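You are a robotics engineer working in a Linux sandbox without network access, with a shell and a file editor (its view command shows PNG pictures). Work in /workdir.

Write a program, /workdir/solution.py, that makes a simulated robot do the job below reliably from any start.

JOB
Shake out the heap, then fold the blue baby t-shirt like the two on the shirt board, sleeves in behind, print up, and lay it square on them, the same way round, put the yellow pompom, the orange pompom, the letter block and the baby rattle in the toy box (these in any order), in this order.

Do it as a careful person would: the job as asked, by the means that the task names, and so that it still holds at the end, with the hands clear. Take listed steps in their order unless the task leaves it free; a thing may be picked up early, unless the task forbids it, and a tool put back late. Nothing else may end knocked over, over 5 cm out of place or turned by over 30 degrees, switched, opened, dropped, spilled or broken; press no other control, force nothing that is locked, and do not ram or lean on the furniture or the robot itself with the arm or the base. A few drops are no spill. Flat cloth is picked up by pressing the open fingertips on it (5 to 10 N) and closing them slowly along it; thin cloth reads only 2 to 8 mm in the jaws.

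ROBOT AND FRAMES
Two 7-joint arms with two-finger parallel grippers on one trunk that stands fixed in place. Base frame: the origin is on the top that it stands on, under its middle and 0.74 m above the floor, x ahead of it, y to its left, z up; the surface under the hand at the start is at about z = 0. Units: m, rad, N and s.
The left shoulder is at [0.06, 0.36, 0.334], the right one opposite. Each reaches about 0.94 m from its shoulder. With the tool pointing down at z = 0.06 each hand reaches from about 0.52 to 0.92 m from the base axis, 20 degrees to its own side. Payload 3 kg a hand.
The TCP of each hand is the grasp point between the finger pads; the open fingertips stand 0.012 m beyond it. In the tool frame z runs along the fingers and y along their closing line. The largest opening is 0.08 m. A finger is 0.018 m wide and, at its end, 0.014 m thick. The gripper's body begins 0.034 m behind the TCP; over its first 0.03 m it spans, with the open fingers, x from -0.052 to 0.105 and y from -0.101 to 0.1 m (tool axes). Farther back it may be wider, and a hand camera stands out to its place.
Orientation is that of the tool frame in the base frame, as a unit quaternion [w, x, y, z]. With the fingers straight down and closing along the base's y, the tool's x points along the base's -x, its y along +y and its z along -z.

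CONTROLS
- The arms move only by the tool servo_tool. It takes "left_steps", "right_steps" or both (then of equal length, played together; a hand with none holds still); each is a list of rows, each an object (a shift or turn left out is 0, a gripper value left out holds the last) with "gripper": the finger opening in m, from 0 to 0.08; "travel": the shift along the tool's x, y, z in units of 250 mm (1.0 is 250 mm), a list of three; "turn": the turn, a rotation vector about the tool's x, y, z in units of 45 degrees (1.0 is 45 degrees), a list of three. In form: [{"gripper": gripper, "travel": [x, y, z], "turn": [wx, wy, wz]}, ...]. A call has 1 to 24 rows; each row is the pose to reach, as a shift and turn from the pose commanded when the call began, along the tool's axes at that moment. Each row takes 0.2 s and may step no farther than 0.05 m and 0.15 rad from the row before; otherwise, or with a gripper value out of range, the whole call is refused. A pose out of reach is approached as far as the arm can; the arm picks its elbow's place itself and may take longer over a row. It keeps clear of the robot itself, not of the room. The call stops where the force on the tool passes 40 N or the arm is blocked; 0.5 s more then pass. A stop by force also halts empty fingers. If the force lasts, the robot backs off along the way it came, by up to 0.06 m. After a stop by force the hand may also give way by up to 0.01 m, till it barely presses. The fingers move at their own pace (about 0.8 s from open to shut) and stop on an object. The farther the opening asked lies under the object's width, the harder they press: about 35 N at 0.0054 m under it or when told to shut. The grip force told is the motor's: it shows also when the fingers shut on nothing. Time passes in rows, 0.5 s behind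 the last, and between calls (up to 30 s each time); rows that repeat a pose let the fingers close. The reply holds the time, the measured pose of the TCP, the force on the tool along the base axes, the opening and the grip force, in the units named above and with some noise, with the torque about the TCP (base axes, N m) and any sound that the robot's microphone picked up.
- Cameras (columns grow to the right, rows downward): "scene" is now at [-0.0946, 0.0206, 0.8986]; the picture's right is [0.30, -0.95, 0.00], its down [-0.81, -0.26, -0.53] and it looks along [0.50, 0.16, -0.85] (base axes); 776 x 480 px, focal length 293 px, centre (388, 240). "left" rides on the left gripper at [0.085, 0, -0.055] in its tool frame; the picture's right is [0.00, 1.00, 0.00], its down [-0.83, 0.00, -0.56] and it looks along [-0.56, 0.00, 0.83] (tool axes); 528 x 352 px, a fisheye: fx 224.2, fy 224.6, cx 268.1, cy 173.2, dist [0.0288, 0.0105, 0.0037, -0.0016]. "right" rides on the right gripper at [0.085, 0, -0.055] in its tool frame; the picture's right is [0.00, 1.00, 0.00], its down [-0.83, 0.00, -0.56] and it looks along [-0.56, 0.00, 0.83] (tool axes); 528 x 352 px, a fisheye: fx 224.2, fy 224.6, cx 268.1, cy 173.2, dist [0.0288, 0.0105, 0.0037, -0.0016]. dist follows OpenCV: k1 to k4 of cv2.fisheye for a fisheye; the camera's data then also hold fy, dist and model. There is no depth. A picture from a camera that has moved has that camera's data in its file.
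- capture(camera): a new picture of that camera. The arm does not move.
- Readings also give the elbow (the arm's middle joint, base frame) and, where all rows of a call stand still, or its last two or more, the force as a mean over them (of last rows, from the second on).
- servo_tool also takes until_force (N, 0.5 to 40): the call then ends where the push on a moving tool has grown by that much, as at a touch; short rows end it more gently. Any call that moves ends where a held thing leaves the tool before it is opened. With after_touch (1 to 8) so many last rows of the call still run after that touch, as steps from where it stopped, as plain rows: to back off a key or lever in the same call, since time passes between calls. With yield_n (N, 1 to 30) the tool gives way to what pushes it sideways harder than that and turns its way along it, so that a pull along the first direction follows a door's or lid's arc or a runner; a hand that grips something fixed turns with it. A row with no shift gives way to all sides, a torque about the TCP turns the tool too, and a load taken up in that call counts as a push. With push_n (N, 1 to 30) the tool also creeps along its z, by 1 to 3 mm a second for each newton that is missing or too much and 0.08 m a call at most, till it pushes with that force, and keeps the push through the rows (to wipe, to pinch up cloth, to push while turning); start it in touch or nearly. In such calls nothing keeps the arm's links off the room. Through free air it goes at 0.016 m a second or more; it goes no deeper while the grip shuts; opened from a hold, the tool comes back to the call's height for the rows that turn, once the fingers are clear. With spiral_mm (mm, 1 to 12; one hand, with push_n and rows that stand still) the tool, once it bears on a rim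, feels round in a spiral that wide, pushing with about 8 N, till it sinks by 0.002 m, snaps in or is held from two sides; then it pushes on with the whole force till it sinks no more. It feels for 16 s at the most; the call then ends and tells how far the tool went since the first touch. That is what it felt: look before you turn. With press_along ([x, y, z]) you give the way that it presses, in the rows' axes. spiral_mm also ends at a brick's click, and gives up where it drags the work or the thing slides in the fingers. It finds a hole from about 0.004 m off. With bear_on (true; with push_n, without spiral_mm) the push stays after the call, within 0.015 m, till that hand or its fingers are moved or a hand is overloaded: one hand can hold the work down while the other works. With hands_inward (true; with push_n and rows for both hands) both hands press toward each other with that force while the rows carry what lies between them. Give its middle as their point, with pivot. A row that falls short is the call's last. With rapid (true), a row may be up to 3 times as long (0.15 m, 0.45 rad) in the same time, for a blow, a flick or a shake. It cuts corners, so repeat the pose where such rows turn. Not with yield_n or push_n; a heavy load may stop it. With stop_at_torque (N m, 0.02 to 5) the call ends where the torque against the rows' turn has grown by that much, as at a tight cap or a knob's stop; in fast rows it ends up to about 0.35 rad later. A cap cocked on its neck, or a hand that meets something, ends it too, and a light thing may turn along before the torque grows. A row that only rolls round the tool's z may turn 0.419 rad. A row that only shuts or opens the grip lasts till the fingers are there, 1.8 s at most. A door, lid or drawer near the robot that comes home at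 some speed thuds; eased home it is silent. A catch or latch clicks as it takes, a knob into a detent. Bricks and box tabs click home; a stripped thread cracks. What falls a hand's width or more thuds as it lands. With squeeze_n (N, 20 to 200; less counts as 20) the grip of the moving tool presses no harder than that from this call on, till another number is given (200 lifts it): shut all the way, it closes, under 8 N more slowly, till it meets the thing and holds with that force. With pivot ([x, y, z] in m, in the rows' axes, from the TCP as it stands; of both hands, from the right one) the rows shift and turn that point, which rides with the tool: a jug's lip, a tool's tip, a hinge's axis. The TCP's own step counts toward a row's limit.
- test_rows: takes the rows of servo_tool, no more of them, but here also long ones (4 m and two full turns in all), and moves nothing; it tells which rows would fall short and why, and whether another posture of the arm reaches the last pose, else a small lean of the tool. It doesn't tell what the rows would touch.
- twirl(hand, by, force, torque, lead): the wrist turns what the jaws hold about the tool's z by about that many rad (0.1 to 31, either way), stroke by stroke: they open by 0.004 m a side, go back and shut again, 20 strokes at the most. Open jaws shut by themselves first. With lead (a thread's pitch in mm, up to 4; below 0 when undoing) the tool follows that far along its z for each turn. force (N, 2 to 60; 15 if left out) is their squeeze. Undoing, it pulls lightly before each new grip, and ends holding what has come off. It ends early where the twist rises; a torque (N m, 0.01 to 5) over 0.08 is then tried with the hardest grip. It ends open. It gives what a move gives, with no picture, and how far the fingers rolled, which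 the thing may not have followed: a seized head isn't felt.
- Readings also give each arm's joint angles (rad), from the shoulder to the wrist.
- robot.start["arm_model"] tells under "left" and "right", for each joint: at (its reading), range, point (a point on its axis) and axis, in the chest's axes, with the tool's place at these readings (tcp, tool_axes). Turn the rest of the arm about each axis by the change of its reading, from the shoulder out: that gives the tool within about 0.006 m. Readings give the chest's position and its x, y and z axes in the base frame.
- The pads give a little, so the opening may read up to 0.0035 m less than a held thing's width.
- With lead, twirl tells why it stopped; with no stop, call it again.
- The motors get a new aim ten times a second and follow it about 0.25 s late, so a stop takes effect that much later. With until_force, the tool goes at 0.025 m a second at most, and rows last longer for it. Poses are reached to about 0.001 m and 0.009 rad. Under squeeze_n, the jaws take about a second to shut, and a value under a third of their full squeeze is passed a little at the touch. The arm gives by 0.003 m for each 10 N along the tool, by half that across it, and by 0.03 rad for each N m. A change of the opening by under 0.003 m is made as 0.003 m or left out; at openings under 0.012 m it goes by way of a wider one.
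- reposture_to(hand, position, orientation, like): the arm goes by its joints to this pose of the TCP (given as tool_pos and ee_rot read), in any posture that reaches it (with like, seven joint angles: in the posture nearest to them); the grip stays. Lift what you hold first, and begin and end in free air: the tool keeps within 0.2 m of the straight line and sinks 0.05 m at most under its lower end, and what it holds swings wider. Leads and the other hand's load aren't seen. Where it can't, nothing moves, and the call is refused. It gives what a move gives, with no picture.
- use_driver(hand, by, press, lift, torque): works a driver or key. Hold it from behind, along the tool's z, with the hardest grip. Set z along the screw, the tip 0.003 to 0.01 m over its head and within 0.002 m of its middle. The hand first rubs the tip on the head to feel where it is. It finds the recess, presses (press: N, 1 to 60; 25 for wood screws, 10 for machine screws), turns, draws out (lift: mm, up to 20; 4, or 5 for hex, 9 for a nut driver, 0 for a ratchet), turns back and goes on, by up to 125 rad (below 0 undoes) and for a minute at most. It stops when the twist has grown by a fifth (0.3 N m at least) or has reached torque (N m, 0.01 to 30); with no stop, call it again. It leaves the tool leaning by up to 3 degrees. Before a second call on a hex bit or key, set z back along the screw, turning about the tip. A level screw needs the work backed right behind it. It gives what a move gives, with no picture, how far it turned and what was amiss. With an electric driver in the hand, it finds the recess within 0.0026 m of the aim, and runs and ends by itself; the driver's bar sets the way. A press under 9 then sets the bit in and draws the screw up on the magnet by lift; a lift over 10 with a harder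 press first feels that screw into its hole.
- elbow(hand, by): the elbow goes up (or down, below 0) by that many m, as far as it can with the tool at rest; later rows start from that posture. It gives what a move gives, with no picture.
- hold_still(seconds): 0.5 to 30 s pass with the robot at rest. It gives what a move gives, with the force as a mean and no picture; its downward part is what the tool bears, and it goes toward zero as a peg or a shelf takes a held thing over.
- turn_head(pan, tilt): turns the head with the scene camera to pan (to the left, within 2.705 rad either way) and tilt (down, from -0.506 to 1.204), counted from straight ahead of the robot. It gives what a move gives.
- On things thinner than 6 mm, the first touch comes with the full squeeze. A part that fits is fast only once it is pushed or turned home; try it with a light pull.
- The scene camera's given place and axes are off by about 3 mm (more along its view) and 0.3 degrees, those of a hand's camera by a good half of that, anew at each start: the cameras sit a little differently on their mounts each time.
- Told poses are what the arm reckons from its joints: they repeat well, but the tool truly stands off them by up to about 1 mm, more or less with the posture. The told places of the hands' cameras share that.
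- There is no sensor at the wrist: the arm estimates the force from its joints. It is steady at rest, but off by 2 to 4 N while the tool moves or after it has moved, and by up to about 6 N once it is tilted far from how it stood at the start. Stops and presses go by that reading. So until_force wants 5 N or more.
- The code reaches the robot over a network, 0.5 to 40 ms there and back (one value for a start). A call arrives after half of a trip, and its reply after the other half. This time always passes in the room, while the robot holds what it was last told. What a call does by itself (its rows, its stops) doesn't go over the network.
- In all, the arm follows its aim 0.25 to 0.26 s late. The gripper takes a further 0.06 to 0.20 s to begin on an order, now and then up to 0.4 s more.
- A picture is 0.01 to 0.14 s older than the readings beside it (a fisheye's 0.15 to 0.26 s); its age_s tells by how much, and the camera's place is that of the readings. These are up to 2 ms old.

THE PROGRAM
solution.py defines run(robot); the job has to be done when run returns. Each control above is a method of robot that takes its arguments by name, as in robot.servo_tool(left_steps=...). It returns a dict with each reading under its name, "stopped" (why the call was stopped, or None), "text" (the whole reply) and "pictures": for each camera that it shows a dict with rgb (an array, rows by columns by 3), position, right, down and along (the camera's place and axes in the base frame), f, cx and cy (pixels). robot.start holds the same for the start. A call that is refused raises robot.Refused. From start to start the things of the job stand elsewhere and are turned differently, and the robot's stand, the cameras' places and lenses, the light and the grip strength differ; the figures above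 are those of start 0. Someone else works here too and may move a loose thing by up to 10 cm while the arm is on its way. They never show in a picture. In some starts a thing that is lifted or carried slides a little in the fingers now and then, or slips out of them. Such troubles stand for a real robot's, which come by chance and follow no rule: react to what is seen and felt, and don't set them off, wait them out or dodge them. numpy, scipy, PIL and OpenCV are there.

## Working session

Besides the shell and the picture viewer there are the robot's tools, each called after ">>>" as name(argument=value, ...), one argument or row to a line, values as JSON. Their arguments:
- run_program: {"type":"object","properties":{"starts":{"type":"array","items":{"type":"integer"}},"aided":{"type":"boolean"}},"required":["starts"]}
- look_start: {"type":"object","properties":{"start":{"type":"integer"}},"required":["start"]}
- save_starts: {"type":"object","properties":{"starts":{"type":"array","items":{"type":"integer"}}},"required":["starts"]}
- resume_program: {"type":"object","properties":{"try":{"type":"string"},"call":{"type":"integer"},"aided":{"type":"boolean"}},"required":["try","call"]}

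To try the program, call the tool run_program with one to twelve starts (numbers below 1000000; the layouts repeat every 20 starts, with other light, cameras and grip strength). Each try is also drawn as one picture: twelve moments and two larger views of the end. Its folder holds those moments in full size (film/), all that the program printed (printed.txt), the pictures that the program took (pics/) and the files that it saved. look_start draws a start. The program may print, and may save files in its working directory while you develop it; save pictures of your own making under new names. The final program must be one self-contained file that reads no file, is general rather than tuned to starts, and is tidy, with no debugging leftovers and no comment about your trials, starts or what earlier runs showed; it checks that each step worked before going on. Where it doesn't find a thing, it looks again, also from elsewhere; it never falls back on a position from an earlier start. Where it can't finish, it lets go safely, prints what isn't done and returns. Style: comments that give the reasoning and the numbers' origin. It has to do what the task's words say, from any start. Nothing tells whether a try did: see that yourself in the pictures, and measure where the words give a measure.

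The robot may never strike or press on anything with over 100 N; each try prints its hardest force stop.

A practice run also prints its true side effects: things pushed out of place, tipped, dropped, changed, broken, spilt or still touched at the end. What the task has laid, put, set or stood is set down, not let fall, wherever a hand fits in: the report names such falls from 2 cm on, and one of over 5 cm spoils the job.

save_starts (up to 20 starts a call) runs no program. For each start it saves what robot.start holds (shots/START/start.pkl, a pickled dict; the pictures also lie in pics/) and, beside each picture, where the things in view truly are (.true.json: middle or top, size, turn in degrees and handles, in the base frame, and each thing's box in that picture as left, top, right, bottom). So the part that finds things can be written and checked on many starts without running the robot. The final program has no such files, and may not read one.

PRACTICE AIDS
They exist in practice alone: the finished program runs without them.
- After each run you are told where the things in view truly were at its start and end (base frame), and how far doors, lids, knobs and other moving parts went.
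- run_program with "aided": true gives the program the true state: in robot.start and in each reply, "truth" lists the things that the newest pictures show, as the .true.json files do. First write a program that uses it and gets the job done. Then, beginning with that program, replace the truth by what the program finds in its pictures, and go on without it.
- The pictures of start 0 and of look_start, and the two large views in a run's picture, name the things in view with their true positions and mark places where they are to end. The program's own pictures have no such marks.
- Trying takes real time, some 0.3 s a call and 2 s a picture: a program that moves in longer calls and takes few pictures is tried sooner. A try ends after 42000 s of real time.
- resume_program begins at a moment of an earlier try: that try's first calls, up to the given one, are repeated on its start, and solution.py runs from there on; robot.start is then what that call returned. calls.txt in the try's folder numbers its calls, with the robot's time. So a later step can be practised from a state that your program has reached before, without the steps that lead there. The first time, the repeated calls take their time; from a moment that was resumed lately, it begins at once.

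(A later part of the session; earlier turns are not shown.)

```bash
cd /workdir; cat src/50_desk.py src/52_board.py
```

```text
# ---------------------------------------------------------------- the room to work in

# The outposts of a hand in tool axes: the undersides of the gripper's body, of its camera and of the
# block on its other side, and the wrist.
OUTPOSTS = np.array([(x, y, -0.034) for x in (-0.022, 0.022) for y in np.linspace(-0.1, 0.1, 7)]
                    + [(x, y, -0.040) for x in (0.07, 0.105) for y in (-0.03, 0.03)] + [(-0.052, 0, -0.044)]
                    + [(*(0.07 * unit(k * np.pi / 3)), -0.28) for k in range(6)])


def gap_to(place, sides, points):
    """How far points lie outside a rectangle (below 0: inside)."""
    over = np.abs(place.own(points)) - np.asarray(sides) / 2
    return length(np.maximum(over, 0)) + np.minimum(over.max(-1), 0)


def room_among(blocks, points, z):
    """The gap from points at height z to the nearest block, given as place, sides and top.

    Heights are known better than places, so a gap over a block counts threefold.
    """
    return functools.reduce(np.minimum, (np.maximum(gap_to(place, sides, points), 3 * (z - top)) for place, sides, top in blocks))


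def room_table(blocks):
    """room_among as a function that looks its answers up, since planning asks at millions of points."""
    table = room_among(blocks, GRID[::2, ::2], np.arange(0, 0.09, CELL)[:, None, None])

    def room(points, z):
        cells = np.broadcast_arrays(np.divide(z, CELL), *np.moveaxis((CORNER - points) / (2 * CELL), -1, 0))
        return table[tuple(np.clip(np.round(c).astype(int), 0, n - 1) for c, n in zip(cells, table.shape))]
    return room


def hand_room(room, pose, shifts=np.zeros(2)):
    """The least gap round a hand, or one such gap for each of many shifts of its pose."""
    points = np.r_[pose.at, pose.z] + OUTPOSTS @ pose.axes().T
    return room(points[:, :2] + shifts[..., None, :], points[:, 2]).min(-1)


class Desk:
    """What stands round the free middle of the desk, as blocks with a height."""

    def __init__(self, box, pile, tub_side):
        self.box = box
        # The box stands at the far end of the toy board, and the tub, 0.2 deep, between it and the wall.
        self.toy_board = Place(box.world((-0.09, 0)), box.heading)
        self.wall, self.right_end = box.at[0] + 0.305, box.at[1] - 0.89
        self.fixed = [(Place((self.wall - 0.105, tub_side + 0.135), 0), (0.21, 0.27), TUB_RIM),
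                      (Place((self.wall + 0.5, 0), 0), (1, 3), 2),
                      (Place((0, 0), 0), (0.18, 0.2), 2)]
        feet = [(Place(foot, 0), (0.16, 0.18), 0.3) for foot in SHOULDER.values()]
        # The toys lie well inside their board's edge; the pompoms, at its near end, stand higher than the block.
        toys = [(self.toy_board, (0.35, 0.18), TOY_BOARD_TOP + 2 * BLOCK.half_height),
                (Place(box.world((-0.225, 0)), box.heading), (0.08, 0.18), TOY_BOARD_TOP + 2 * YELLOW.half_height)]
        self.blocks = [*self.fixed, *feet, *toys, (box, BOX_SIZE, BOX_RIM), (self.toy_board, (0.35, 0.2), TOY_BOARD_TOP)]
        # The lane is a strip along x for laying the bunched shirt, which is up to 0.3 wide, beside the toys.
        self.lane = box.at[1] - 0.28
        self.place_pile(pile)

    def place_pile(self, pile):
        self.pile = pile
        self.room = room_table([*self.blocks, (pile, BOARD_SIZE, BOARD_TOP), (pile, PILE_SIZE, PILE_TOP)])

    def ground(self, point):
        """The height of what bears the shirt at a point."""
        return PILE_TOP if gap_to(self.pile, PILE_SIZE, point) < 0 else 0.0


def survey(rig):
    """Park the arms and find the box and the pile, from the head first and then from the hands."""
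    rig.call('turn_head', pan=-0.15, tilt=1.05)
    rig.park()
    scene = rig.picture('scene')
    box, pile = find_box([scene]), find_pile([scene])
    for x in (0.42, 0.34, 0.5):
        if box is None:
            rig.move({'left': Pose((x, 0.32), 0.38, -np.pi / 2)}, rest=1)
            box = find_box([rig.picture('left')])
        if pile is None:
            rig.move({'right': overhead('right', np.array([x, -0.48]), 0.45)}, rest=1)
            pile = find_pile([rig.picture('right')])
    if box is None or pile is None:
        raise GiveUp('the toy box was not found' if box is None else 'the pile of folded shirts was not found')
    # The head's places are up to 0.015 off; a hand's camera, which looks straight down, does better.
    rig.aim_for({'left': Pose(box.at + (0.03, -0.1), 0.36, -np.pi / 2, lean=(0, -0.2))}, rest=1)
    close = rig.picture('left')
    box = find_box([close]) or box
    rig.park(['left'])
    return Desk(box, pile, find_tub_side([close], box))


# ---------------------------------------------------------------- sliding the shirt board

# A push is given by the edge that is pushed (its bearing in the board's axes), the bend of the board's way in rad/m
# and its length. It goes square to that edge, so the fingertips need no friction.
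PUSHES = np.array([(edge, bend, run) for edge in np.arange(4) * np.pi / 2 for bend in np.arange(-5.5, 5.6, 0.5)
                   for run in np.arange(0.015, 0.31, 0.007)])
# The hand leans away so that its camera clears the pile, also with the blue shirt on it. At this height the
# fingertips then pass 0.001 over the desk, and they meet the board when the TCP is 0.009 from its edge.
PUSH_LEAN, PUSH_HEIGHT, PUSH_GAP = 0.4, 0.0155, 0.009
PUSH_COST = 0.01 ** 2   # one more push is worth it to end 0.007 nearer to the goal


def pushed(place, pushes, part):
    """The board's place after a part of each push; at -1, the place from which the push leads to `place`."""
    edge, bend, run = pushes.T
    turn = part * run * bend
    chord = part * run * np.sinc(turn / (2 * np.pi))
    return Place(place.at - chord[..., None] * unit(place.heading + edge + turn / 2), place.heading + turn)


def pushing_point(place, pushes, gap=PUSH_GAP):
    """The TCP's point at the board's edge, heading outward.

    The board's friction acts at its corners, so a line of force about 0.125 ** 2 * bend beside the middle gives
    that bend. The board stays flush with both fingertips while that line passes between them.
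    """
    edge, bend, _ = pushes.T
    depth, width = (np.abs(unit(edge + turn)) @ BOARD_SIZE / 2 for turn in (0, np.pi / 2))
    aside = np.clip(0.125 ** 2 * bend, 0.052 - width, width - 0.052)
    return Place(Place(place.at, place.heading + edge).world(np.stack([depth + gap, aside], -1)), place.heading + edge)


def coordinates(place):
    """Places as points in which a turn counts by how far it moves the board's sides."""
    return np.concatenate([place.at, 0.1 * unit(place.heading)], -1)


class Board:
    """The shirt board is slid aside to make room for the flat shirt, fetched for the left hand, and put back.

    The right hand pushes it by an edge with both fingertips, so that the pile isn't touched.
    """

    def __init__(self, rig, desk):
        self.rig, self.desk, self.home = rig, desk, None

    def find(self):
        for shift in (0, 0.08, -0.06):
            known = self.desk.pile
            self.rig.aim_for({'right': overhead('right', known.at + (shift, 0), 0.3 + abs(shift))}, rest=1)
            pile = find_pile([self.rig.picture('right')])
            if pile:
                # A print that lies astray on the board may suggest the wrong end for the collars.
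                self.desk.place_pile(Place(pile.at, known.heading + wrap(pile.heading - known.heading, np.pi)))
                note('board', pile.at, np.degrees(self.desk.pile.heading).round(1))
                return self.desk.pile
        raise Setback('the pile of folded shirts was not found')

    def effort(self, room, start, pushes, part):
        """The cost of pushes: a little for each, and the gaps that the board, the fingers and the arm lack on the way."""
        worst = 0
        for done in np.linspace(0, part, 4):
            place = pushed(start, pushes, done)
            hand = pushing_point(place, pushes, 0.025)
            wrist = hand.world((WRIST * PUSH_LEAN, 0))
            corners = np.array([place.world(corner) for corner in rectangle(*BOARD_SIZE)])
            fingers = np.array([hand.world((0.01, side)) for side in (-0.055, 0.055)])
            worst = np.maximum(worst, 4 * lack(room(np.vstack([corners, fingers]), 0).min(0), 0.02)
                               + lack(corners[..., 1].min(0), self.desk.right_end - 0.01) + lack(place.at[..., 0], 0.33)
                               + 4 * lack(self.desk.wall - wrist[..., 0], 0.11)
                               + 2 * lack(length(wrist - SHOULDER['right']), 0.32)
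                               + 0.1 * lack(-abs(wrap(hand.heading - wrist_middle('right', hand.at))), 0.1 - WRIST_RANGE))
        return worst + PUSH_COST + 0.0002 * pushes[:, 2]

    def origins(self, room, ends, pushes, most):
        """From where the pushes lead to the ends, cheapest first; both are rows of x, y, heading and cost."""
        found = []
        for part in np.array_split(ends, 1 + len(ends) // 300):
            end = Place(part[:, None, :2], part[:, None, 2])
            start, cost = pushed(end, pushes, -1), part[:, None, 3] + self.effort(room, end, pushes, -1)
            found.append(np.dstack([start.at, start.heading % (2 * np.pi), cost])[cost < most])
        found = np.vstack(found)
        return found[found[:, 3].argsort()]

    def pushes_toward(self, room, goal):
        """The first pushes of the best plans, best first.

        The places that lead to the goal are searched backward, push by push, with one place to a cell of 0.025.
        A first push counts as leading to such a place at the cost of the miss.
        """
        after = np.column_stack([coordinates(pushed(self.desk.pile, PUSHES, 1)), np.zeros(len(PUSHES))])
        first, rest = self.effort(room, self.desk.pile, PUSHES, 1), np.inf
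        found = fresh = np.array([(*goal.at, goal.heading, 0)])
        visited = np.zeros(0)
        for pushes in [PUSHES] + 5 * [PUSHES[::13]]:
            # The cost enters the neighbour search as one more coordinate.
            nodes = np.column_stack([coordinates(Place(found[:, :2], found[:, 2])), np.sqrt(found[:, 3] / 2)])
            rest = np.minimum(rest, 2 * cKDTree(nodes).query(after)[0] ** 2)
            found = self.origins(room, fresh, pushes, min((first + rest).min() - PUSH_COST, 0.04 ** 2))
            cells, firsts = np.unique(np.round(found[:, :3] / (0.025, 0.025, 0.25)) @ (1, 100, 10000), return_index=True)
            fresh, visited = found[firsts[~np.isin(cells, visited)]], np.union1d(visited, cells)
            if not len(found):
                break
        return PUSHES[np.argsort(first + rest)]

    def pusher(self, push, part, gap=PUSH_GAP):
        hand = pushing_point(pushed(self.desk.pile, push, part), push, gap)
        return Pose(hand.at, PUSH_HEIGHT, hand.heading, 0.08, PUSH_LEAN * unit(hand.heading))

    def push(self, choices):
        for push in choices[:300:12]:
            first, last = self.pusher(push, 0, gap=0.025), self.pusher(push, 1, gap=0.02)
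            way = [self.pusher(push, part) for part in np.linspace(0, 1, 2 + int(push[2] * max(50, 9 * abs(push[1]))))]
            if self.rig.reaches({'right': [first.raised(0.15), first, *way]}):
                break
        else:
            raise Setback('the shirt board is out of reach')
        note('push', push, 'to', pushed(self.desk.pile, push, 1).at, np.degrees(pushed(self.desk.pile, push, 1).heading).round(1))
        self.rig.move({'right': [first.raised(0.15), first.raised(0.035)]})
        self.rig.feel_down({'right': first})
        if self.rig.pose('right').z > first.z + 0.003:
            raise Setback('the fingers did not get down beside the shirt board')
        self.home = self.home or self.desk.pile
        self.desk.place_pile(pushed(self.desk.pile, push, 1))
        self.rig.move({'right': [*way, last, last.raised(0.15)]})

    def slide(self, goal, slack, *cloth):
        """Bring the board to a place, keeping clear of the block of any cloth on the desk."""
        note('slide to', goal.at, np.degrees(goal.heading).round())
        room = room_table([*self.desk.blocks, *cloth])
        for pushes in range(12):
            # The longer it takes, the sooner it is good enough.
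            if length(coordinates(self.find()) - coordinates(goal)) < slack * max(1, pushes / 6):
                return
            try:
                self.push(self.pushes_toward(room, goal))
            except Setback as setback:
                report(setback)
                self.rig.park(['right'])
        raise Setback('the shirt board does not go where it is pushed')

    def aside(self):
        """Its place near the desk's end, square to it."""
        return Place((np.clip(self.desk.pile.at[0], 0.4, 0.46), self.desk.right_end + 0.115), np.pi * np.round(self.desk.pile.heading / np.pi))
```

```bash
cd /workdir; cat src/55_model.py
```

```text
# ---------------------------------------------------------------- the shirt's shape

# The shirt's own axes: the first runs from the hem to the collar, the second across. The outline
# was measured on the shirt lying flat: hem, side, armpit, sleeve, shoulder, neck.
HALF_SHIRT = np.array([(0, 0), (0, 0.128), (0.192, 0.130), (0.181, 0.180), (0.249, 0.215), (0.304, 0.117),
                       (0.341, 0.048), (0.331, 0.028), (0.328, 0)])
SHIRT = Outline(np.vstack([HALF_SHIRT, HALF_SHIRT[-2:0:-1] * (1, -1)]))
SHIRT_LENGTH, PRINT_AT = 0.341, np.array([0.22, 0])
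KEEL = np.array([(0, 0), (0.341, 0.045), (0.341, -0.045)])     # points of the edge that no side fold moves
# Folded, it has the fold at one end and the collar at the other.
BUNDLE = Outline([(-0.089, -0.078), (0.073, -0.085), (0.089, -0.048), (0.078, 0), (0.089, 0.048), (0.073, 0.085), (-0.089, 0.078)])

BITE = 0.022            # a pinch takes in this much cloth from the edge

# Folded edges lie 0.003 outside their creases, and the strip widens by 0.01 in the cross fold and the hop; so
# these creases give the pile's width. They taper a little, so that the lower half hides under the upper.
SIDE_CREASE = np.array([(0, 0.071), (0.32, 0.076)])
SIDE_GRIPS = np.array([(0.232, 0.206 - BITE), (0.022, 0.128 - BITE)])     # the sleeve and the hem's corner
CROSS_GRIPS = np.array([(0.295, 0.066), (0.295, -0.066)])
# Counted from the strip's middle: the cross fold that leaves the upper half as long as the pile, and where
# the middle of the bundle then lies, after its bend has taken up some 0.03.
CROSS_CREASE, BUNDLE_AT = np.array([(-0.0125, 0), (-0.0125, 1)]), np.array([-0.113, 0])
# The bundle's fold stands up in the jaws, so it comes to lie this much farther from the hands than it was at the pinch.
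OVERSHOOT = 0.018


class Hold:
    """Two points by which the shirt hangs open, because it lies to one side of their line."""

    def __init__(self, *grips):
        self.grips = np.array(grips)
        line = Place(self.grips.mean(0), bearing(self.grips[1] - self.grips[0]) + np.pi / 2)
        if line.own((SHIRT_LENGTH / 2, 0))[0] > 0:
            line.heading += np.pi
        ahead, aside = line.own(SHIRT.points).T
        self.out, self.drop = line.heading, -ahead.min()
        near = (ahead > -0.06) & (np.abs(aside) < length(self.grips[1] - self.grips[0]) / 2 + 0.035)
        self.edge, self.half = Outline(SHIRT.polygon, near), aside[near] > 0

    def find(self, places, blob):
        """A place of the shirt at which its own edge shows round both points, or None."""
        # Pleats may have drawn this edge a few cm toward the rest of the shirt. With three quarters
        # of the shirt open, an edge that is off the outline is only wavy.
        for place in places + [self.edge.settle(place, blob, within=0.04) for place in places[:1]]:
            shown = self.edge.shown(place, blob)
            least = 0 if blob.area > 0.075 and place is places[0] else 0.5 if self is HEM else 0.4
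            if (min(shown[self.half].mean(), shown[~self.half].mean()) >= least
                    and beyond(blob.polygon, place.world(self.grips)).max() < 0.012):
                return place
        return None


# Hung from the shoulders, the shirt lands with open sleeves; hung from the hem, with a smooth body. The holds
# by a side serve to bring those two free.
HEM, SHOULDERS = Hold((BITE, 0.112), (BITE, -0.112)), Hold((0.288, 0.105), (0.288, -0.105))
HOLDS = [HEM, SHOULDERS, Hold(*SIDE_GRIPS), Hold(*SIDE_GRIPS * (1, -1))]
# The two corners that lie farthest apart; the half with the shoulders hangs lower.
DIAGONAL = Hold((0.02, -0.11), (0.235, 0.19))


def print_is_up(place, blob):
    # A flap may cover most of the duck; its head alone is some 80 cells.
    return (length(place.own(GRID[blob.view.duck() & blob.hull().mask]) - PRINT_AT) < 0.045).sum() > 25


def lies_flat(place, blob):
    """Nothing sticks out and the body lies open.

    The sleeves go inside, so they may be curled, as long as one that is tucked under stays outside the crease.
    """
    missing, rim = beyond(blob.polygon, place.world(SHIRT.points)), place.own(blob.rim)
    along, across = np.abs(SHIRT.points).T
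    body, collar, sleeves = (along < 0.16) | (across < 0.11), along > 0.31, rim[rim[:, 0] > 0.16, 1]
    return (SHIRT.shown(place, blob)[body].mean() > 0.7 and beyond(SHIRT.polygon, rim).max() < 0.025
            and missing[body].max() < 0.024 and missing[collar].max() < 0.02 and min(sleeves.max(), -sleeves.min()) > 0.148)


def span(place, blob, first=-1.0, last=1.0):
    """The least and greatest own coordinates of a blob, within a stretch along its first axis."""
    own = place.own(blob.points)
    own = own[(own[:, 0] > first) & (own[:, 0] < last)]
    if not len(own):
        raise Setback('the shirt is not where it was left')
    return np.percentile(own, [0.3, 99.7], axis=0)


def side_folds(place):
    """The grips and creases for turning in the sides of a shirt that lies flat at a place."""
    return [(place.world([grip * (1, side)]), place.world(SIDE_CREASE * (1, side))) for side in (1, -1) for grip in SIDE_GRIPS]


def mirrored(points, crease):
    line = Place(crease[0], bearing(crease[1] - crease[0]))
    return line.world(line.own(points) * (1, -1))


# ---------------------------------------------------------------- planning for two hands

PINCH_OPENING = 0.04    # so the outer finger lands beside the cloth and sweeps the edge up
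PINCH_HEIGHT = FINGERTIP + 0.003
LAY_HEIGHT = FINGERTIP + 0.008      # laid cloth is let go just over its two layers
DRAG = 0.025            # laid cloth is drawn on by this much, which pulls it straight
WIPE = 0.03             # the opened jaws go on by this much, which lays the held edge down
# Leaning the hands makes room between the arms. In a pinch both fingertips have to stay level.
PINCH_LEANS = np.array([0, 0.12, -0.12, 0.24, -0.24, 0.32, -0.32])
FREE_LEANS = np.vstack([(0, 0), *(lean * unit(np.arange(8) * np.pi / 4) for lean in (0.2, 0.4))])
MOST_CROSSING = 1.8     # beyond this the arms would have to cross
ROUND_COST = 0.05 ** 2  # what it is worth to be spared taking the shirt up once more
SLIDE_COST = 0.025 ** 2     # or sliding it


def crossing(points):
    """How far the line from the right hand to the left is turned from that of the shoulders."""
    return wrap(bearing(points[0] - points[1]) - np.pi / 2)


def left_first(points):
    return points if points[0, 1] > points[1, 1] else points[::-1]


def points_of(poses):
    return np.array([poses[hand].at for hand in HANDS])


def astride(pose, out, opening=PINCH_OPENING):
    """The open hand's pose for a pinch: its inner finger stands where the shut jaws will."""
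    return pose.but(at=pose.at + unit(out) * opening / 2, grip=opening)


class Planner:
    """Chooses poses and places by their cost: 0 with room to spare, else the squares of the lacking gaps.

    Pairs of points list the left hand's first. With `shifts`, a cost is given for each shift of the whole.
    """

    def __init__(self, desk):
        self.desk = desk

    def crowding(self, hand, pose, shifts):
        """The cost of one pose. The limits of the arms are set on the safe side, those of the room are not."""
        at = pose.at + shifts
        gap = np.minimum(hand_room(self.desk.room, pose, shifts), self.desk.room(at, pose.z - FINGERTIP) - 0.01)
        return (9 * lack(gap, 0.014) + strain(hand, at + WRIST * pose.lean, pose.z) + 0.0005 * pose.lean @ pose.lean
                + 0.01 * lack(WRIST_RANGE - 0.1, np.abs(wrap(pose.facing - wrist_middle(hand, at)))))

    def leaning(self, stages, leans, shifts):
        """The cost of both hands' poses in some stages, at their best leans, and the best few pairs of leans."""
        cost = 0
        for poses in stages:
            own = [np.stack([self.crowding(hand, poses[hand].but(lean=lean), shifts) for lean in leans], -1) for hand in HANDS]
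            left, right = (poses[hand].at + shifts[..., None, :] + WRIST * leans for hand in HANDS)
            cost = (cost + own[0][..., :, None] + own[1][..., None, :] + jostling(left[..., :, None, :], right[..., None, :, :])
                    + 0.002 * lack(0.6, abs(crossing(points_of(poses)))))
        ranks = cost.reshape(-1, len(leans) ** 2).min(0).argsort()[:8]
        return cost.min((-1, -2)), [dict(zip(HANDS, leans[list(divmod(rank, len(leans)))])) for rank in ranks]

    def pinch(self, points, out, shifts=np.zeros(2), ground=0.0, then=()):
        """The cost of a pinch at an edge that faces `out`, and its best few pairs of poses.

        The cameras are turned outward. `then` lists the points and heights to which the hands go on.
        """
        facing = out + np.pi / 2 * np.sign(wrap(bearing(points[0] - points[1]) - out))
        poses = {hand: Pose(at, ground + PINCH_HEIGHT, facing + turn) for hand, at, turn in zip(HANDS, points, (np.pi, 0))}
        stages = [each(poses, lambda pose: astride(pose, out))]
        stages += [{hand: poses[hand].but(at=at, z=z) for hand, at in zip(HANDS, later)} for later, z in then]
        cost, ranks = self.leaning(stages, np.outer(PINCH_LEANS, unit(facing)), shifts)
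        return cost, [{hand: poses[hand].but(lean=leans[hand]) for hand in HANDS} for leans in ranks]

    def carried(self, poses, points, z, shifts=np.zeros(2)):
        """The cost and the poses of two hands that have gone to other points, turning with their line."""
        turn = crossing(points) - crossing(points_of(poses))
        poses = {hand: Pose(at, z, poses[hand].facing + turn) for hand, at in zip(HANDS, points)}
        cost, ranks = self.leaning([poses], FREE_LEANS, shifts)
        return cost, {hand: poses[hand].but(lean=ranks[0][hand]) for hand in HANDS}

    def takings(self, place, hold, shifts=np.zeros(2)):
        """The ways to take a hold, as cost, pairs of poses and which hand has which point of the shirt."""
        return [(*self.pinch(place.world(grips), place.heading + hold.out, shifts), grips)
                for grips in (hold.grips, hold.grips[::-1]) if abs(crossing(place.world(grips))) < MOST_CROSSING]

    def taking(self, place, hold, shifts):
        return np.min([taking[0] for taking in self.takings(place, hold, shifts)], 0)

    def fold(self, grips, crease, shifts=np.zeros(2)):
        """The cost, the best few poses and the outward bearing for carrying points over a crease.

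        One point is taken by the right hand, which reaches both sides of the shirt.
        """
        out = bearing(grips[0] - mirrored(grips[0], crease))
        if len(grips) == 1:
            poses = [Pose(grips[0], PINCH_HEIGHT, facing, lean=lean * unit(facing))
                     for facing in (out - np.pi / 2, out + np.pi / 2) for lean in PINCH_LEANS]
            costs = np.array([self.crowding('right', astride(pose, out), shifts) for pose in poses])
            return costs.min(0), [{'right': poses[k]} for k in costs.reshape(len(poses), -1).min(1).argsort()[:8]], out
        ways = [self.pinch(points, out, shifts, then=[(mirrored(points, crease), 2 * PINCH_HEIGHT)])
                for points in (grips, grips[::-1]) if abs(crossing(points)) < MOST_CROSSING]
        return np.min([way[0] for way in ways], 0), min(ways, key=lambda way: way[0].min())[1], out

    def hanging_up(self, place, grips, ground=0.0, shifts=np.zeros(2)):
        """The cost and the best few pairs of poses for hanging the bundle up by its fold."""
        if abs(crossing(place.world(grips))) > MOST_CROSSING:
            return np.ones(shifts.shape[:-1]), []
        return self.pinch(place.world(grips), place.heading + np.pi, shifts, ground, then=[(place.world(grips + (0.13, 0)), ground + 0.2)])

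    def stacking(self, place, grips, shifts=np.zeros(2)):
        """The same for laying it on the pile; the fingertips stop 0.012 higher, over its four layers."""
        return self.hanging_up(place, grips + (OVERSHOOT, 0), PILE_TOP + 0.012, shifts)

    def overlap(self, points, shifts, wanted):
        return lack(self.desk.room(points + shifts[..., None, :], 0.002).min(-1), wanted)

    def landings(self, hold, grips, poses, up=None):
        """Where to lay a held shirt, best first, as cost, place, the hands' last points and their way.

        If it will lie print down, which `up` (how it lay) tells, it has to be easy to fold there; else to take again.
        """
        middles, found = lattice(np.arange(0.34, 0.56, 0.02), self.desk.lane + np.arange(-0.18, 0.05, 0.01)), []
        following = HEM if hold is SHOULDERS else SHOULDERS
        for flip, heading in itertools.product((False, True), np.radians(np.arange(0, 360, 10))):
            place, face = Place(-SHIRT_LENGTH / 2 * unit(heading), heading), -1 if flip else 1
            ends, way = place.world(grips * (1, face)), unit(heading + face * hold.out)
            if abs(crossing(ends)) > MOST_CROSSING:
                continue
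            lies = [place]
            if hold is DIAGONAL:
                # It isn't known which hand has the sleeve, so the mirror image is as likely.
                lies.append(Place(mirrored(place.at, ends.mean(0) + np.outer((0, 1), way)), 2 * bearing(way) - heading))
            cost = 0
            for lie in lies:
                cloth = lie.world(SHIRT.points[::3])
                cloth = cloth[(cloth - ends[0]) @ way < 0.03]
                cost += (self.overlap(cloth, middles, 0.015) + self.overlap(cloth, middles - DRAG * way, 0.005)
                         + 0.001 * self.overlap(cloth, middles, 0.1)) / len(lies)
                if flip == up:
                    across = self.fold(lie.world(CROSS_GRIPS), lie.world(CROSS_CREASE + (SHIRT_LENGTH / 2, 0)), middles)[0]
                    cost += (sum(self.fold(*fold, middles)[0] for fold in side_folds(lie)) + np.minimum(across, SLIDE_COST)
                             + 0.2 * self.taking(lie, following, middles))
                else:
                    cost += (ROUND_COST + self.taking(lie, following, middles)) / len(lies)
            cost += self.carried(poses, ends - (hold.drop + 2 * DRAG) * way, hold.drop + 0.1, middles)[0]
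            cost += self.carried(poses, ends, LAY_HEIGHT, middles)[0]
            best = middles[cost.argmin()]
            found.append((cost.min(), Place(place.at + best, heading), ends + best, way))
        return sorted(found, key=lambda landing: landing[0])

    def spread(self, poses, middle, line, apart, z):
        return self.carried(poses, middle + np.outer((0.5, -0.5), apart * unit(line + np.pi / 2)), z)[1]

    def laying(self, poses, ends, way, drop):
        """The hands' paths from a hold to hanging behind the landing, and from there down onto it."""
        start, height = points_of(poses), drop + 0.11
        first, last, apart = crossing(start), crossing(ends), length(start[0] - start[1])
        # The edge that stands in the jaws comes to lie 0.012 farther on than they are.
        here, there = start.mean(0), ends.mean(0) - 0.012 * way
        behind = there - (drop + 2 * DRAG) * way
        # The hands keep their distance while their line turns, so the cloth stays spread.
        lifting = [(here + t * (behind - here), first + t * (last - first), height)
                   for t in np.linspace(0, 1, 2 + int(abs(last - first) / 0.4))]
        # Going down as fast as ahead lays the cloth without drawing it; the last stretch draws it straight.
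        laying = [(behind, last, drop + 0.035), (there - DRAG * way, last, LAY_HEIGHT + 0.02), (there, last, LAY_HEIGHT)]
        stages = [each(poses, lambda pose: pose.but(z=max(pose.z, 0.08)))]
        stages += [self.spread(poses, middle, line, apart, z) for middle, line, z in lifting + laying]
        return [{hand: [stage[hand] for stage in part] for hand in HANDS} for part in (stages[:-3], stages[-3:])]
```

```bash
cd /workdir; cat src/60_shirt.py
```

```text
# ---------------------------------------------------------------- handling the shirt

ROUNDS, FOLDINGS = 12, 4    # the shirt is taken up this often at most to get it flat, and folded this often


def edge_near(on_cloth, at, out, bite, slide):
    """A point near `at` that lies `bite` inside an edge facing `out`; it may slide along that edge."""
    runs, found = np.arange(-0.09, 0.05, 0.002), []
    for aside in np.arange(-slide, slide + 0.001, 0.005):
        ray = Place(at, out).world(np.column_stack([runs, np.full(len(runs), aside)]))
        # The middle half of a finger has to be on the cloth.
        inside = np.all([on_cloth(ray + side * unit(out + np.pi / 2)) for side in (-0.004, 0.004)], 0)
        last = len(runs) - 1 - inside[::-1].argmax()
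        if 8 <= last < len(runs) - 1 and inside[last - 8:last].all():
            # The edge of a corner that is tucked under falls back faster than this allows for.
            found.append((runs[last] - 0.7 * abs(aside), ray[last] - bite * unit(out)))
    if not found:
        raise Setback('the edge of the shirt is no longer where it was seen')
    return max(found, key=lambda option: option[0])[1]


def descent(pose, out):
    """The open hand's way down to a pinch."""
    return [astride(pose, out).raised(pose.z + 0.125), astride(pose, out)]


def arcs(poses, crease, layers):
    """The paths of pinched cloth over a crease to its mirror image, flat enough to leave it slack."""
    goals = {}
    for hand, pose in poses.items():
        end = mirrored(pose.at, crease)
        middle, rise = (pose.at + end) / 2, np.clip(0.4 * length(end - pose.at), 0.04, 0.09)
        # Each layer of the shirt lies about 0.005 thick.
        low = FINGERTIP + 0.005 * (layers + 1)
        goals[hand] = [pose.but(at=middle + (pose.at - middle) * np.cos(t), z=pose.z + (low - pose.z) * t / np.pi + rise * np.sin(t))
                       for t in np.linspace(0, np.pi, 7)[1:]]
    return goals


class Shirt:
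    """Everything that is done to the blue shirt."""

    def __init__(self, rig, desk):
        self.rig, self.desk, self.plan = rig, desk, Planner(desk)
        self.holding, self.shaken, self.stretches = set(), False, 0

    # ---- looking

    def seen_by(self, cameras, z=0.004):
        blob = TopView([self.rig.picture(camera) for camera in cameras], z).shirt()
        if blob is None:
            raise Setback('the shirt is not in view')
        return blob

    def look(self):
        """The shirt from the head, with the arms out of the way; failing that, from a hand."""
        self.rig.park()
        try:
            return self.seen_by(['scene'])
        except Setback:
            self.rig.move({'left': Pose((0.3, 0.2), 0.45, -0.5), 'right': Pose((0.3, -0.3), 0.45, 0)}, rest=1)
            return self.seen_by(HANDS)

    def look_closely(self, middle, z):
        """The whole shirt from the right hand's camera, which is better aligned than the head's."""
        for higher in (0, 0.04):
            self.rig.aim_for({'right': overhead('right', middle, self.desk.ground(middle) + z + higher)}, rest=1)
            blob = self.seen_by(['right'], self.desk.ground(middle) + 0.008)
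            if blob.whole and length(blob.centre - middle) < 0.06:
                return blob
            middle = blob.centre
        raise Setback('the shirt is not where it was left')

    # ---- handling cloth

    def can(self, goals):
        """Whether the hands have room all along their paths, and the arms can follow."""
        poses = itertools.chain(*self.rig.paths(goals, 0.03, 0.3).values())
        return all(hand_room(self.desk.room, pose) > -0.003 for pose in poses) and self.rig.reaches(goals)

    def pinch(self, blob, poses, out, ground=0.0, bite=BITE, slide=0.03):
        """Pinch the edge of the cloth at one or two poses, which were planned on `blob`.

        A last look from just above puts them right; the correction is given back as a function of points.
        """
        opening = max(PINCH_OPENING, bite + 0.018)
        self.rig.move(each(poses, lambda pose: astride(pose, out, opening).raised(ground + 0.14)), rest=1)
        near = self.seen_by(poses, ground + 0.004)
        known = Outline(blob.polygon - blob.centre)
        shift = known.settle(Place(blob.centre, 0), near)
        if np.mean(np.abs(beyond(known.polygon, shift.own(near.rim))) < 0.008) < 0.6:
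            shift = Place(blob.centre, 0)

        def corrected(points):
            return shift.world(points - blob.centre)

        def on_cloth(points):
            return np.where(near.view.sees(points), beyond(near.polygon, points), beyond(known.polygon, shift.own(points))) < 0

        out += shift.heading
        poses = each(poses, lambda pose: pose.but(at=edge_near(on_cloth, corrected(pose.at), out, bite, slide),
                                                  facing=pose.facing + shift.heading))
        if any(hand_room(self.desk.room, astride(pose, out, opening)) < -0.005 for pose in poses.values()):
            raise Setback('there is no room for the hand at the edge of the shirt')
        self.rig.move(each(poses, lambda pose: astride(pose, out, opening).raised(ground + 0.045)))
        self.rig.feel_down(each(poses, lambda pose: astride(pose, out, opening).raised(ground + 0.008)))
        # Pressed, even the folded shirt is only 0.007 thick; a hand that stops much higher has met something else.
        if any(self.rig.pose(hand).z > ground + FINGERTIP + 0.018 for hand in poses):
            raise Setback('a hand did not get down to the cloth')
        # The hand follows the closing jaws so that the inner finger stands still and drags nothing.
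        paths = {}
        for hand in poses:
            start = self.rig.pose(hand)
            paths[hand] = [start.but(at=start.at - unit(out) * t * opening / 2, grip=(1 - t) * opening)
                           for t in (0, 0, 0.2, 0.4, 0.6, 0.8, 1)]
        self.holding |= set(poses)
        self.rig.play(paths, push_n=7)
        # Easing off the desk keeps the last squeeze from wedging the fingers against it.
        self.rig.play({hand: [self.rig.pose(hand).but(z=self.rig.pose(hand).z + 0.002, grip=0)] for hand in poses})
        self.check_hold()
        return {hand: pose.but(z=self.rig.pose(hand).z, grip=0) for hand, pose in poses.items()}, corrected

    def check_hold(self):
        # Empty jaws read 0; the thinnest hold reads 0.0015.
        if any(self.rig.opening(hand) < 0.0007 for hand in self.holding):
            raise Setback('the cloth is not in the jaws')

    def carry(self, goals, **options):
        self.rig.move(goals, **options)
        self.check_hold()

    def release(self, hands, way=np.zeros(2), room=None):
        """Let go, and wipe the edge that stood in the jaws down along `way`, as far as there is room."""
        self.rig.grip({hand: self.rig.opening(hand) + 0.014 for hand in hands})
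        self.holding -= set(hands)
        room, goals = room or self.desk.room, {}
        for hand in hands:
            pose, runs = self.rig.pose(hand), np.linspace(0, WIPE, 7)[:, None] * way
            # The leading finger ends 0.025 ahead of the TCP.
            free = (hand_room(room, pose, runs) > 0.002) & (room(pose.at + runs + 0.025 * way, pose.z - FINGERTIP) > 0.004)
            pose = pose.but(at=pose.at + runs[max(np.cumprod(free).sum() - 1, 0)])
            goals[hand] = [pose, pose, pose.but(z=pose.z + 0.04), pose.but(z=pose.z + 0.09, grip=PINCH_OPENING)]
        self.rig.aim_for(goals, step=0.03)

    def shake(self, times):
        """Jerk the hands down and up by 0.08, as fast as rows go."""
        paths = {}
        for hand in self.holding:
            pose = self.rig.pose(hand)
            paths[hand] = [pose.but(z=pose.z - 0.08), pose] * times + [pose]
        self.rig.play(paths, rapid=True)
        self.check_hold()

    def put_down(self):
        """After a setback: free the hands, laying what still hangs in them down along the lane."""
        held = [hand for hand in self.holding if self.rig.opening(hand) > 0.0007 and self.rig.pose(hand).z > 0.1][:1]
        free = [hand for hand in HANDS if hand not in held]
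        self.holding = set()
        self.rig.grip(dict.fromkeys(free, PINCH_OPENING))
        self.rig.park(free)
        for hand in held:
            pose, facing = self.rig.pose(hand), -0.6 if hand == 'left' else 0.6
            self.rig.aim_for({hand: [pose.but(z=0.45, lean=(0, 0)), Pose((0.53, self.desk.lane), 0.45, facing),
                                     Pose((0.3, self.desk.lane), 0.06, facing)]})
            self.release([hand])

    # ---- shaking out

    def pinch_tip(self, hand, blob, merit, bite=BITE):
        """Pinch the shirt at the best point of its rim that the hand has room for."""
        tried = []
        for point in blob.rim[np.argsort(-merit(blob.rim))]:
            if any(length(point - other) < 0.025 for other in tried):
                continue
            tried.append(point)
            out = bearing(point - blob.points[length(blob.points - point) < 0.045].mean(0))
            at = point - bite * unit(out)
            ground = self.desk.ground(at)
            pose = Pose(at, ground + PINCH_HEIGHT, facing_for(hand, at, out, like=-0.5 if hand == 'left' else 0.4))
            start = astride(pose, out)
            if (hand_room(self.desk.room, start) > 0.004 and self.desk.room(start.at, ground + 0.005) > -0.004
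                    and self.can({hand: [*descent(pose, out), pose]})):
                return self.pinch(blob, {hand: pose}, out, ground, bite, slide=0.015)[0][hand]
        raise Setback('no edge of the shirt can be reached')

    def loosen(self, blob):
        """Lift the heap by its rim, shake it and draw it toward the robot: a corner trails farthest."""
        lane = self.desk.lane
        hand, facing = ('left', -0.6) if length(blob.centre - SHOULDER['left']) < 0.72 else ('right', 0.4)
        self.rig.move({hand: Pose(blob.centre - 0.02 * unit(facing), 0.28, facing, PINCH_OPENING)}, rest=1)
        blob = self.seen_by([hand], self.desk.ground(blob.centre) + 0.012)
        # A deep grip would lift the heap as a clump, so the point that stands out most is taken.
        pose = self.pinch_tip(hand, blob, lambda rim: length(rim - blob.centre), bite=0.03)
        # From corner to corner the shirt is 0.43 long.
        high = Pose((0.45, lane + 0.02), 0.53, facing)
        self.carry({hand: [pose.but(z=pose.z + 0.135), high]})
        self.shake(3)
        self.shaken = True
        near = 0.21 if hand == 'left' else 0.28
        self.carry({hand: [high.but(at=(0.53, lane), z=0.45), high.but(at=(0.53, lane), z=0.36), high.but(at=(near, lane), z=0.04)]})
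        self.release([hand])

    def stretch_out(self, blob, toward):
        """Hang the shirt from the corner that lies farthest `toward`, then from that and the lowest one.

        Laid down from there it is smooth, with at most a fold along the line between the two.
        """
        lane, far = self.desk.lane, min(self.desk.wall - 0.11, 0.65)
        pose = self.pinch_tip('right', blob, lambda rim: rim @ unit(toward))
        high, low = Pose((0.27, lane), 0.55, 0.3), Pose((far, lane), 0.05, 0)
        self.carry({'right': [pose.but(z=0.15), high]})
        self.shake(3)
        self.carry({'right': [high.but(at=(0.22, lane), z=0.44), low]})
        poses = {'left': self.pinch_tip('left', self.seen_by(['scene'], 0.008), lambda rim: -rim[:, 0]), 'right': low}
        # The left hand swings away from the right arm; then both draw apart till the cloth is taut.
        apart, middle, line = length(poses['left'].at - low.at), np.array([0.45, lane + 0.1]), 0.9
        hanging = self.plan.spread(poses, middle, line, apart - 0.02, 0.36)
        self.carry({hand: [poses[hand].but(z=0.1, at=poses[hand].at - (0.01 * (hand == 'right'), 0)), hanging[hand]] for hand in HANDS})
        poses = self.tauten(hanging, min(apart + 0.05, 0.4))
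        # If this has been needed before, the best landing didn't serve, so a later one is begun with.
        self.stretches += 1
        for cost, target, ends, way in self.plan.landings(DIAGONAL, DIAGONAL.grips, poses)[3 * (self.stretches - 1):]:
            lifting, laying = self.plan.laying(poses, ends, way, DIAGONAL.drop)
            if self.can({hand: lifting[hand] + laying[hand] for hand in HANDS}):
                note('stretch to', target.world((0.17, 0)), np.degrees(target.heading).round(), 'way', np.degrees(bearing(way)).round(), 'cost', np.sqrt(cost).round(3))
                return self.lay(poses, ends, way, DIAGONAL.drop)
        raise Setback('there is no room to lay the shirt down')

    def tauten(self, poses, most):
        """Draw the hands apart till the cloth pulls, or to the most that can lie between them."""
        line = poses['left'].at - poses['right'].at
        if most - length(line) < 0.006:
            return poses
        step, signs = unit(bearing(line)), {'left': 0.5, 'right': -0.5}
        goals = {hand: poses[hand].but(at=poses[hand].at + signs[hand] * (most - length(line)) * step) for hand in HANDS}
        slack = 0.008 if self.rig.play(self.rig.paths(goals, 0.008, 0.1), until_force=5) else 0
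        self.check_hold()
        return {hand: poses[hand].but(at=self.rig.pose(hand).at - signs[hand] * slack * step) for hand in HANDS}

    # ---- laying out flat, print down

    def way_to_fold(self, grips, crease):
        """The best poses from which the arms can carry points over a crease, and the edge's bearing; or None."""
        _, ranked, out = self.plan.fold(grips, crease)
        for poses in ranked:
            over = arcs(poses, crease, 3)
            if self.can({hand: descent(pose, out) + over[hand] for hand, pose in poses.items()}):
                return poses, out
        return None

    def lay(self, poses, ends, way, drop, width=0):
        """Lift the shirt, draw out pleats till the hands are `width` apart, shake it and lay it down."""
        lifting = self.plan.laying(poses, ends, way, drop)[0]
        self.carry(lifting)
        poses = self.tauten({hand: lifting[hand][-1] for hand in HANDS}, width)
        self.shake(2)
        self.carry(self.plan.laying(poses, ends, way, drop)[1], step=0.035)
        self.release(HANDS, way)

    def options(self, place, blob, hold):
        """The ways to take a hold and lay the shirt anew, as cost, poses and landing."""
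        up, out = print_is_up(place, blob) if hold in (HEM, SHOULDERS) else None, place.heading + hold.out
        for cost, ranked, grips in self.plan.takings(place, hold):
            for poses in itertools.islice((poses for poses in ranked if self.can(each(poses, lambda pose: descent(pose, out)))), 1):
                for more, *landing in self.plan.landings(hold, grips, poses, up)[:12]:
                    yield cost + more, poses, out, *landing

    def choose(self, places, blob, handicaps):
        """The best hold that shows and that the arms can take and lay down, with its poses and landing; or None."""
        options = [(cost + handicap, hold, *rest) for hold, handicap in handicaps.items()
                   if (place := hold.find(places, blob)) for cost, *rest in self.options(place, blob, hold)]
        for cost, hold, poses, out, target, ends, way in sorted(options, key=lambda option: option[0]):
            lifting, laying = self.plan.laying(poses, ends, way, hold.drop)
            if self.can({hand: descent(poses[hand], out) + lifting[hand] + laying[hand] for hand in HANDS}):
                note('lay_out', HOLDS.index(hold), 'to', target.world((0.17, 0)), np.degrees(target.heading).round(), 'cost', np.sqrt(cost).round(3), 'best', np.sqrt(min(o[0] for o in options)).round(3), 'crossing', np.degrees([crossing(points_of(poses)), crossing(ends)]).round())
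                return hold, poses, out, ends, way
        return None

    def open_out(self):
        """Shake the shirt out and bring it to lie flat and print down where it can be folded; gives place and look."""
        taken, failed = [], []
        for _ in range(ROUNDS):
            try:
                blob = self.look()
                places = SHIRT.find(blob)
                place, flat = places[0], lies_flat(places[0], blob)
                # A fold across the shirt lets either end match the outline, so close rivals count too.
                places = [rival for rival in places if SHIRT.score(rival, blob) > 0.55 * SHIRT.score(place, blob)]
                note('open_out: area', round(blob.area, 4), 'shown', SHIRT.shown(place, blob).mean().round(2), 'flat', flat, 'up', print_is_up(place, blob), 'holds', [HOLDS.index(h) for h in HOLDS if h.find(places, blob)], 'at', place.world((0.17, 0)), np.degrees(place.heading).round())
                if self.shaken and blob.area > 0.08 and not print_is_up(place, blob):
                    close = self.look_closely(blob.centre, 0.42)
                    settled = SHIRT.settle(place, close)
                    flat = lies_flat(settled, close)
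                    note('close: flat', flat, 'area', round(close.area, 4), settled.world((0.17, 0)), np.degrees(settled.heading).round(1), 'costs', [np.sqrt(self.plan.fold(*f)[0]).round(3).item() for f in side_folds(settled)])
                    self.rig.park()
                    if flat and all(self.way_to_fold(*fold) for fold in side_folds(settled)):
                        return settled, close
                # Even folded twice the shirt covers more than this.
                heaped, choice = not self.shaken or blob.area < 0.035, None
                if not heaped and len(taken) < 5:
                    # A hold that has just left the shirt rumpled yields to the other; a failed one isn't tried again.
                    handicaps = {hold: ROUND_COST * (0.3 * (hold is HEM) + 1.5 * ([hold] == taken[-1:] and not flat))
                                 for hold in HOLDS if hold not in failed}
                    choice = self.choose(places, blob, handicaps)
                if choice:
                    hold, poses, out, ends, way = choice
                    failed.append(hold)
                    self.lay(self.pinch(blob, poses, out)[0], ends, way, hold.drop, length(ends[0] - ends[1]))
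                    taken.append(hold)
                else:
                    taken = []
                    if heaped:
                        self.loosen(blob)
                        blob = self.look()
                    self.stretch_out(blob, 0 if heaped else np.pi / 2)
                failed = []
            except Setback as setback:
                report(setback)
                self.put_down()
        raise GiveUp('the shirt could not be laid out flat')
```

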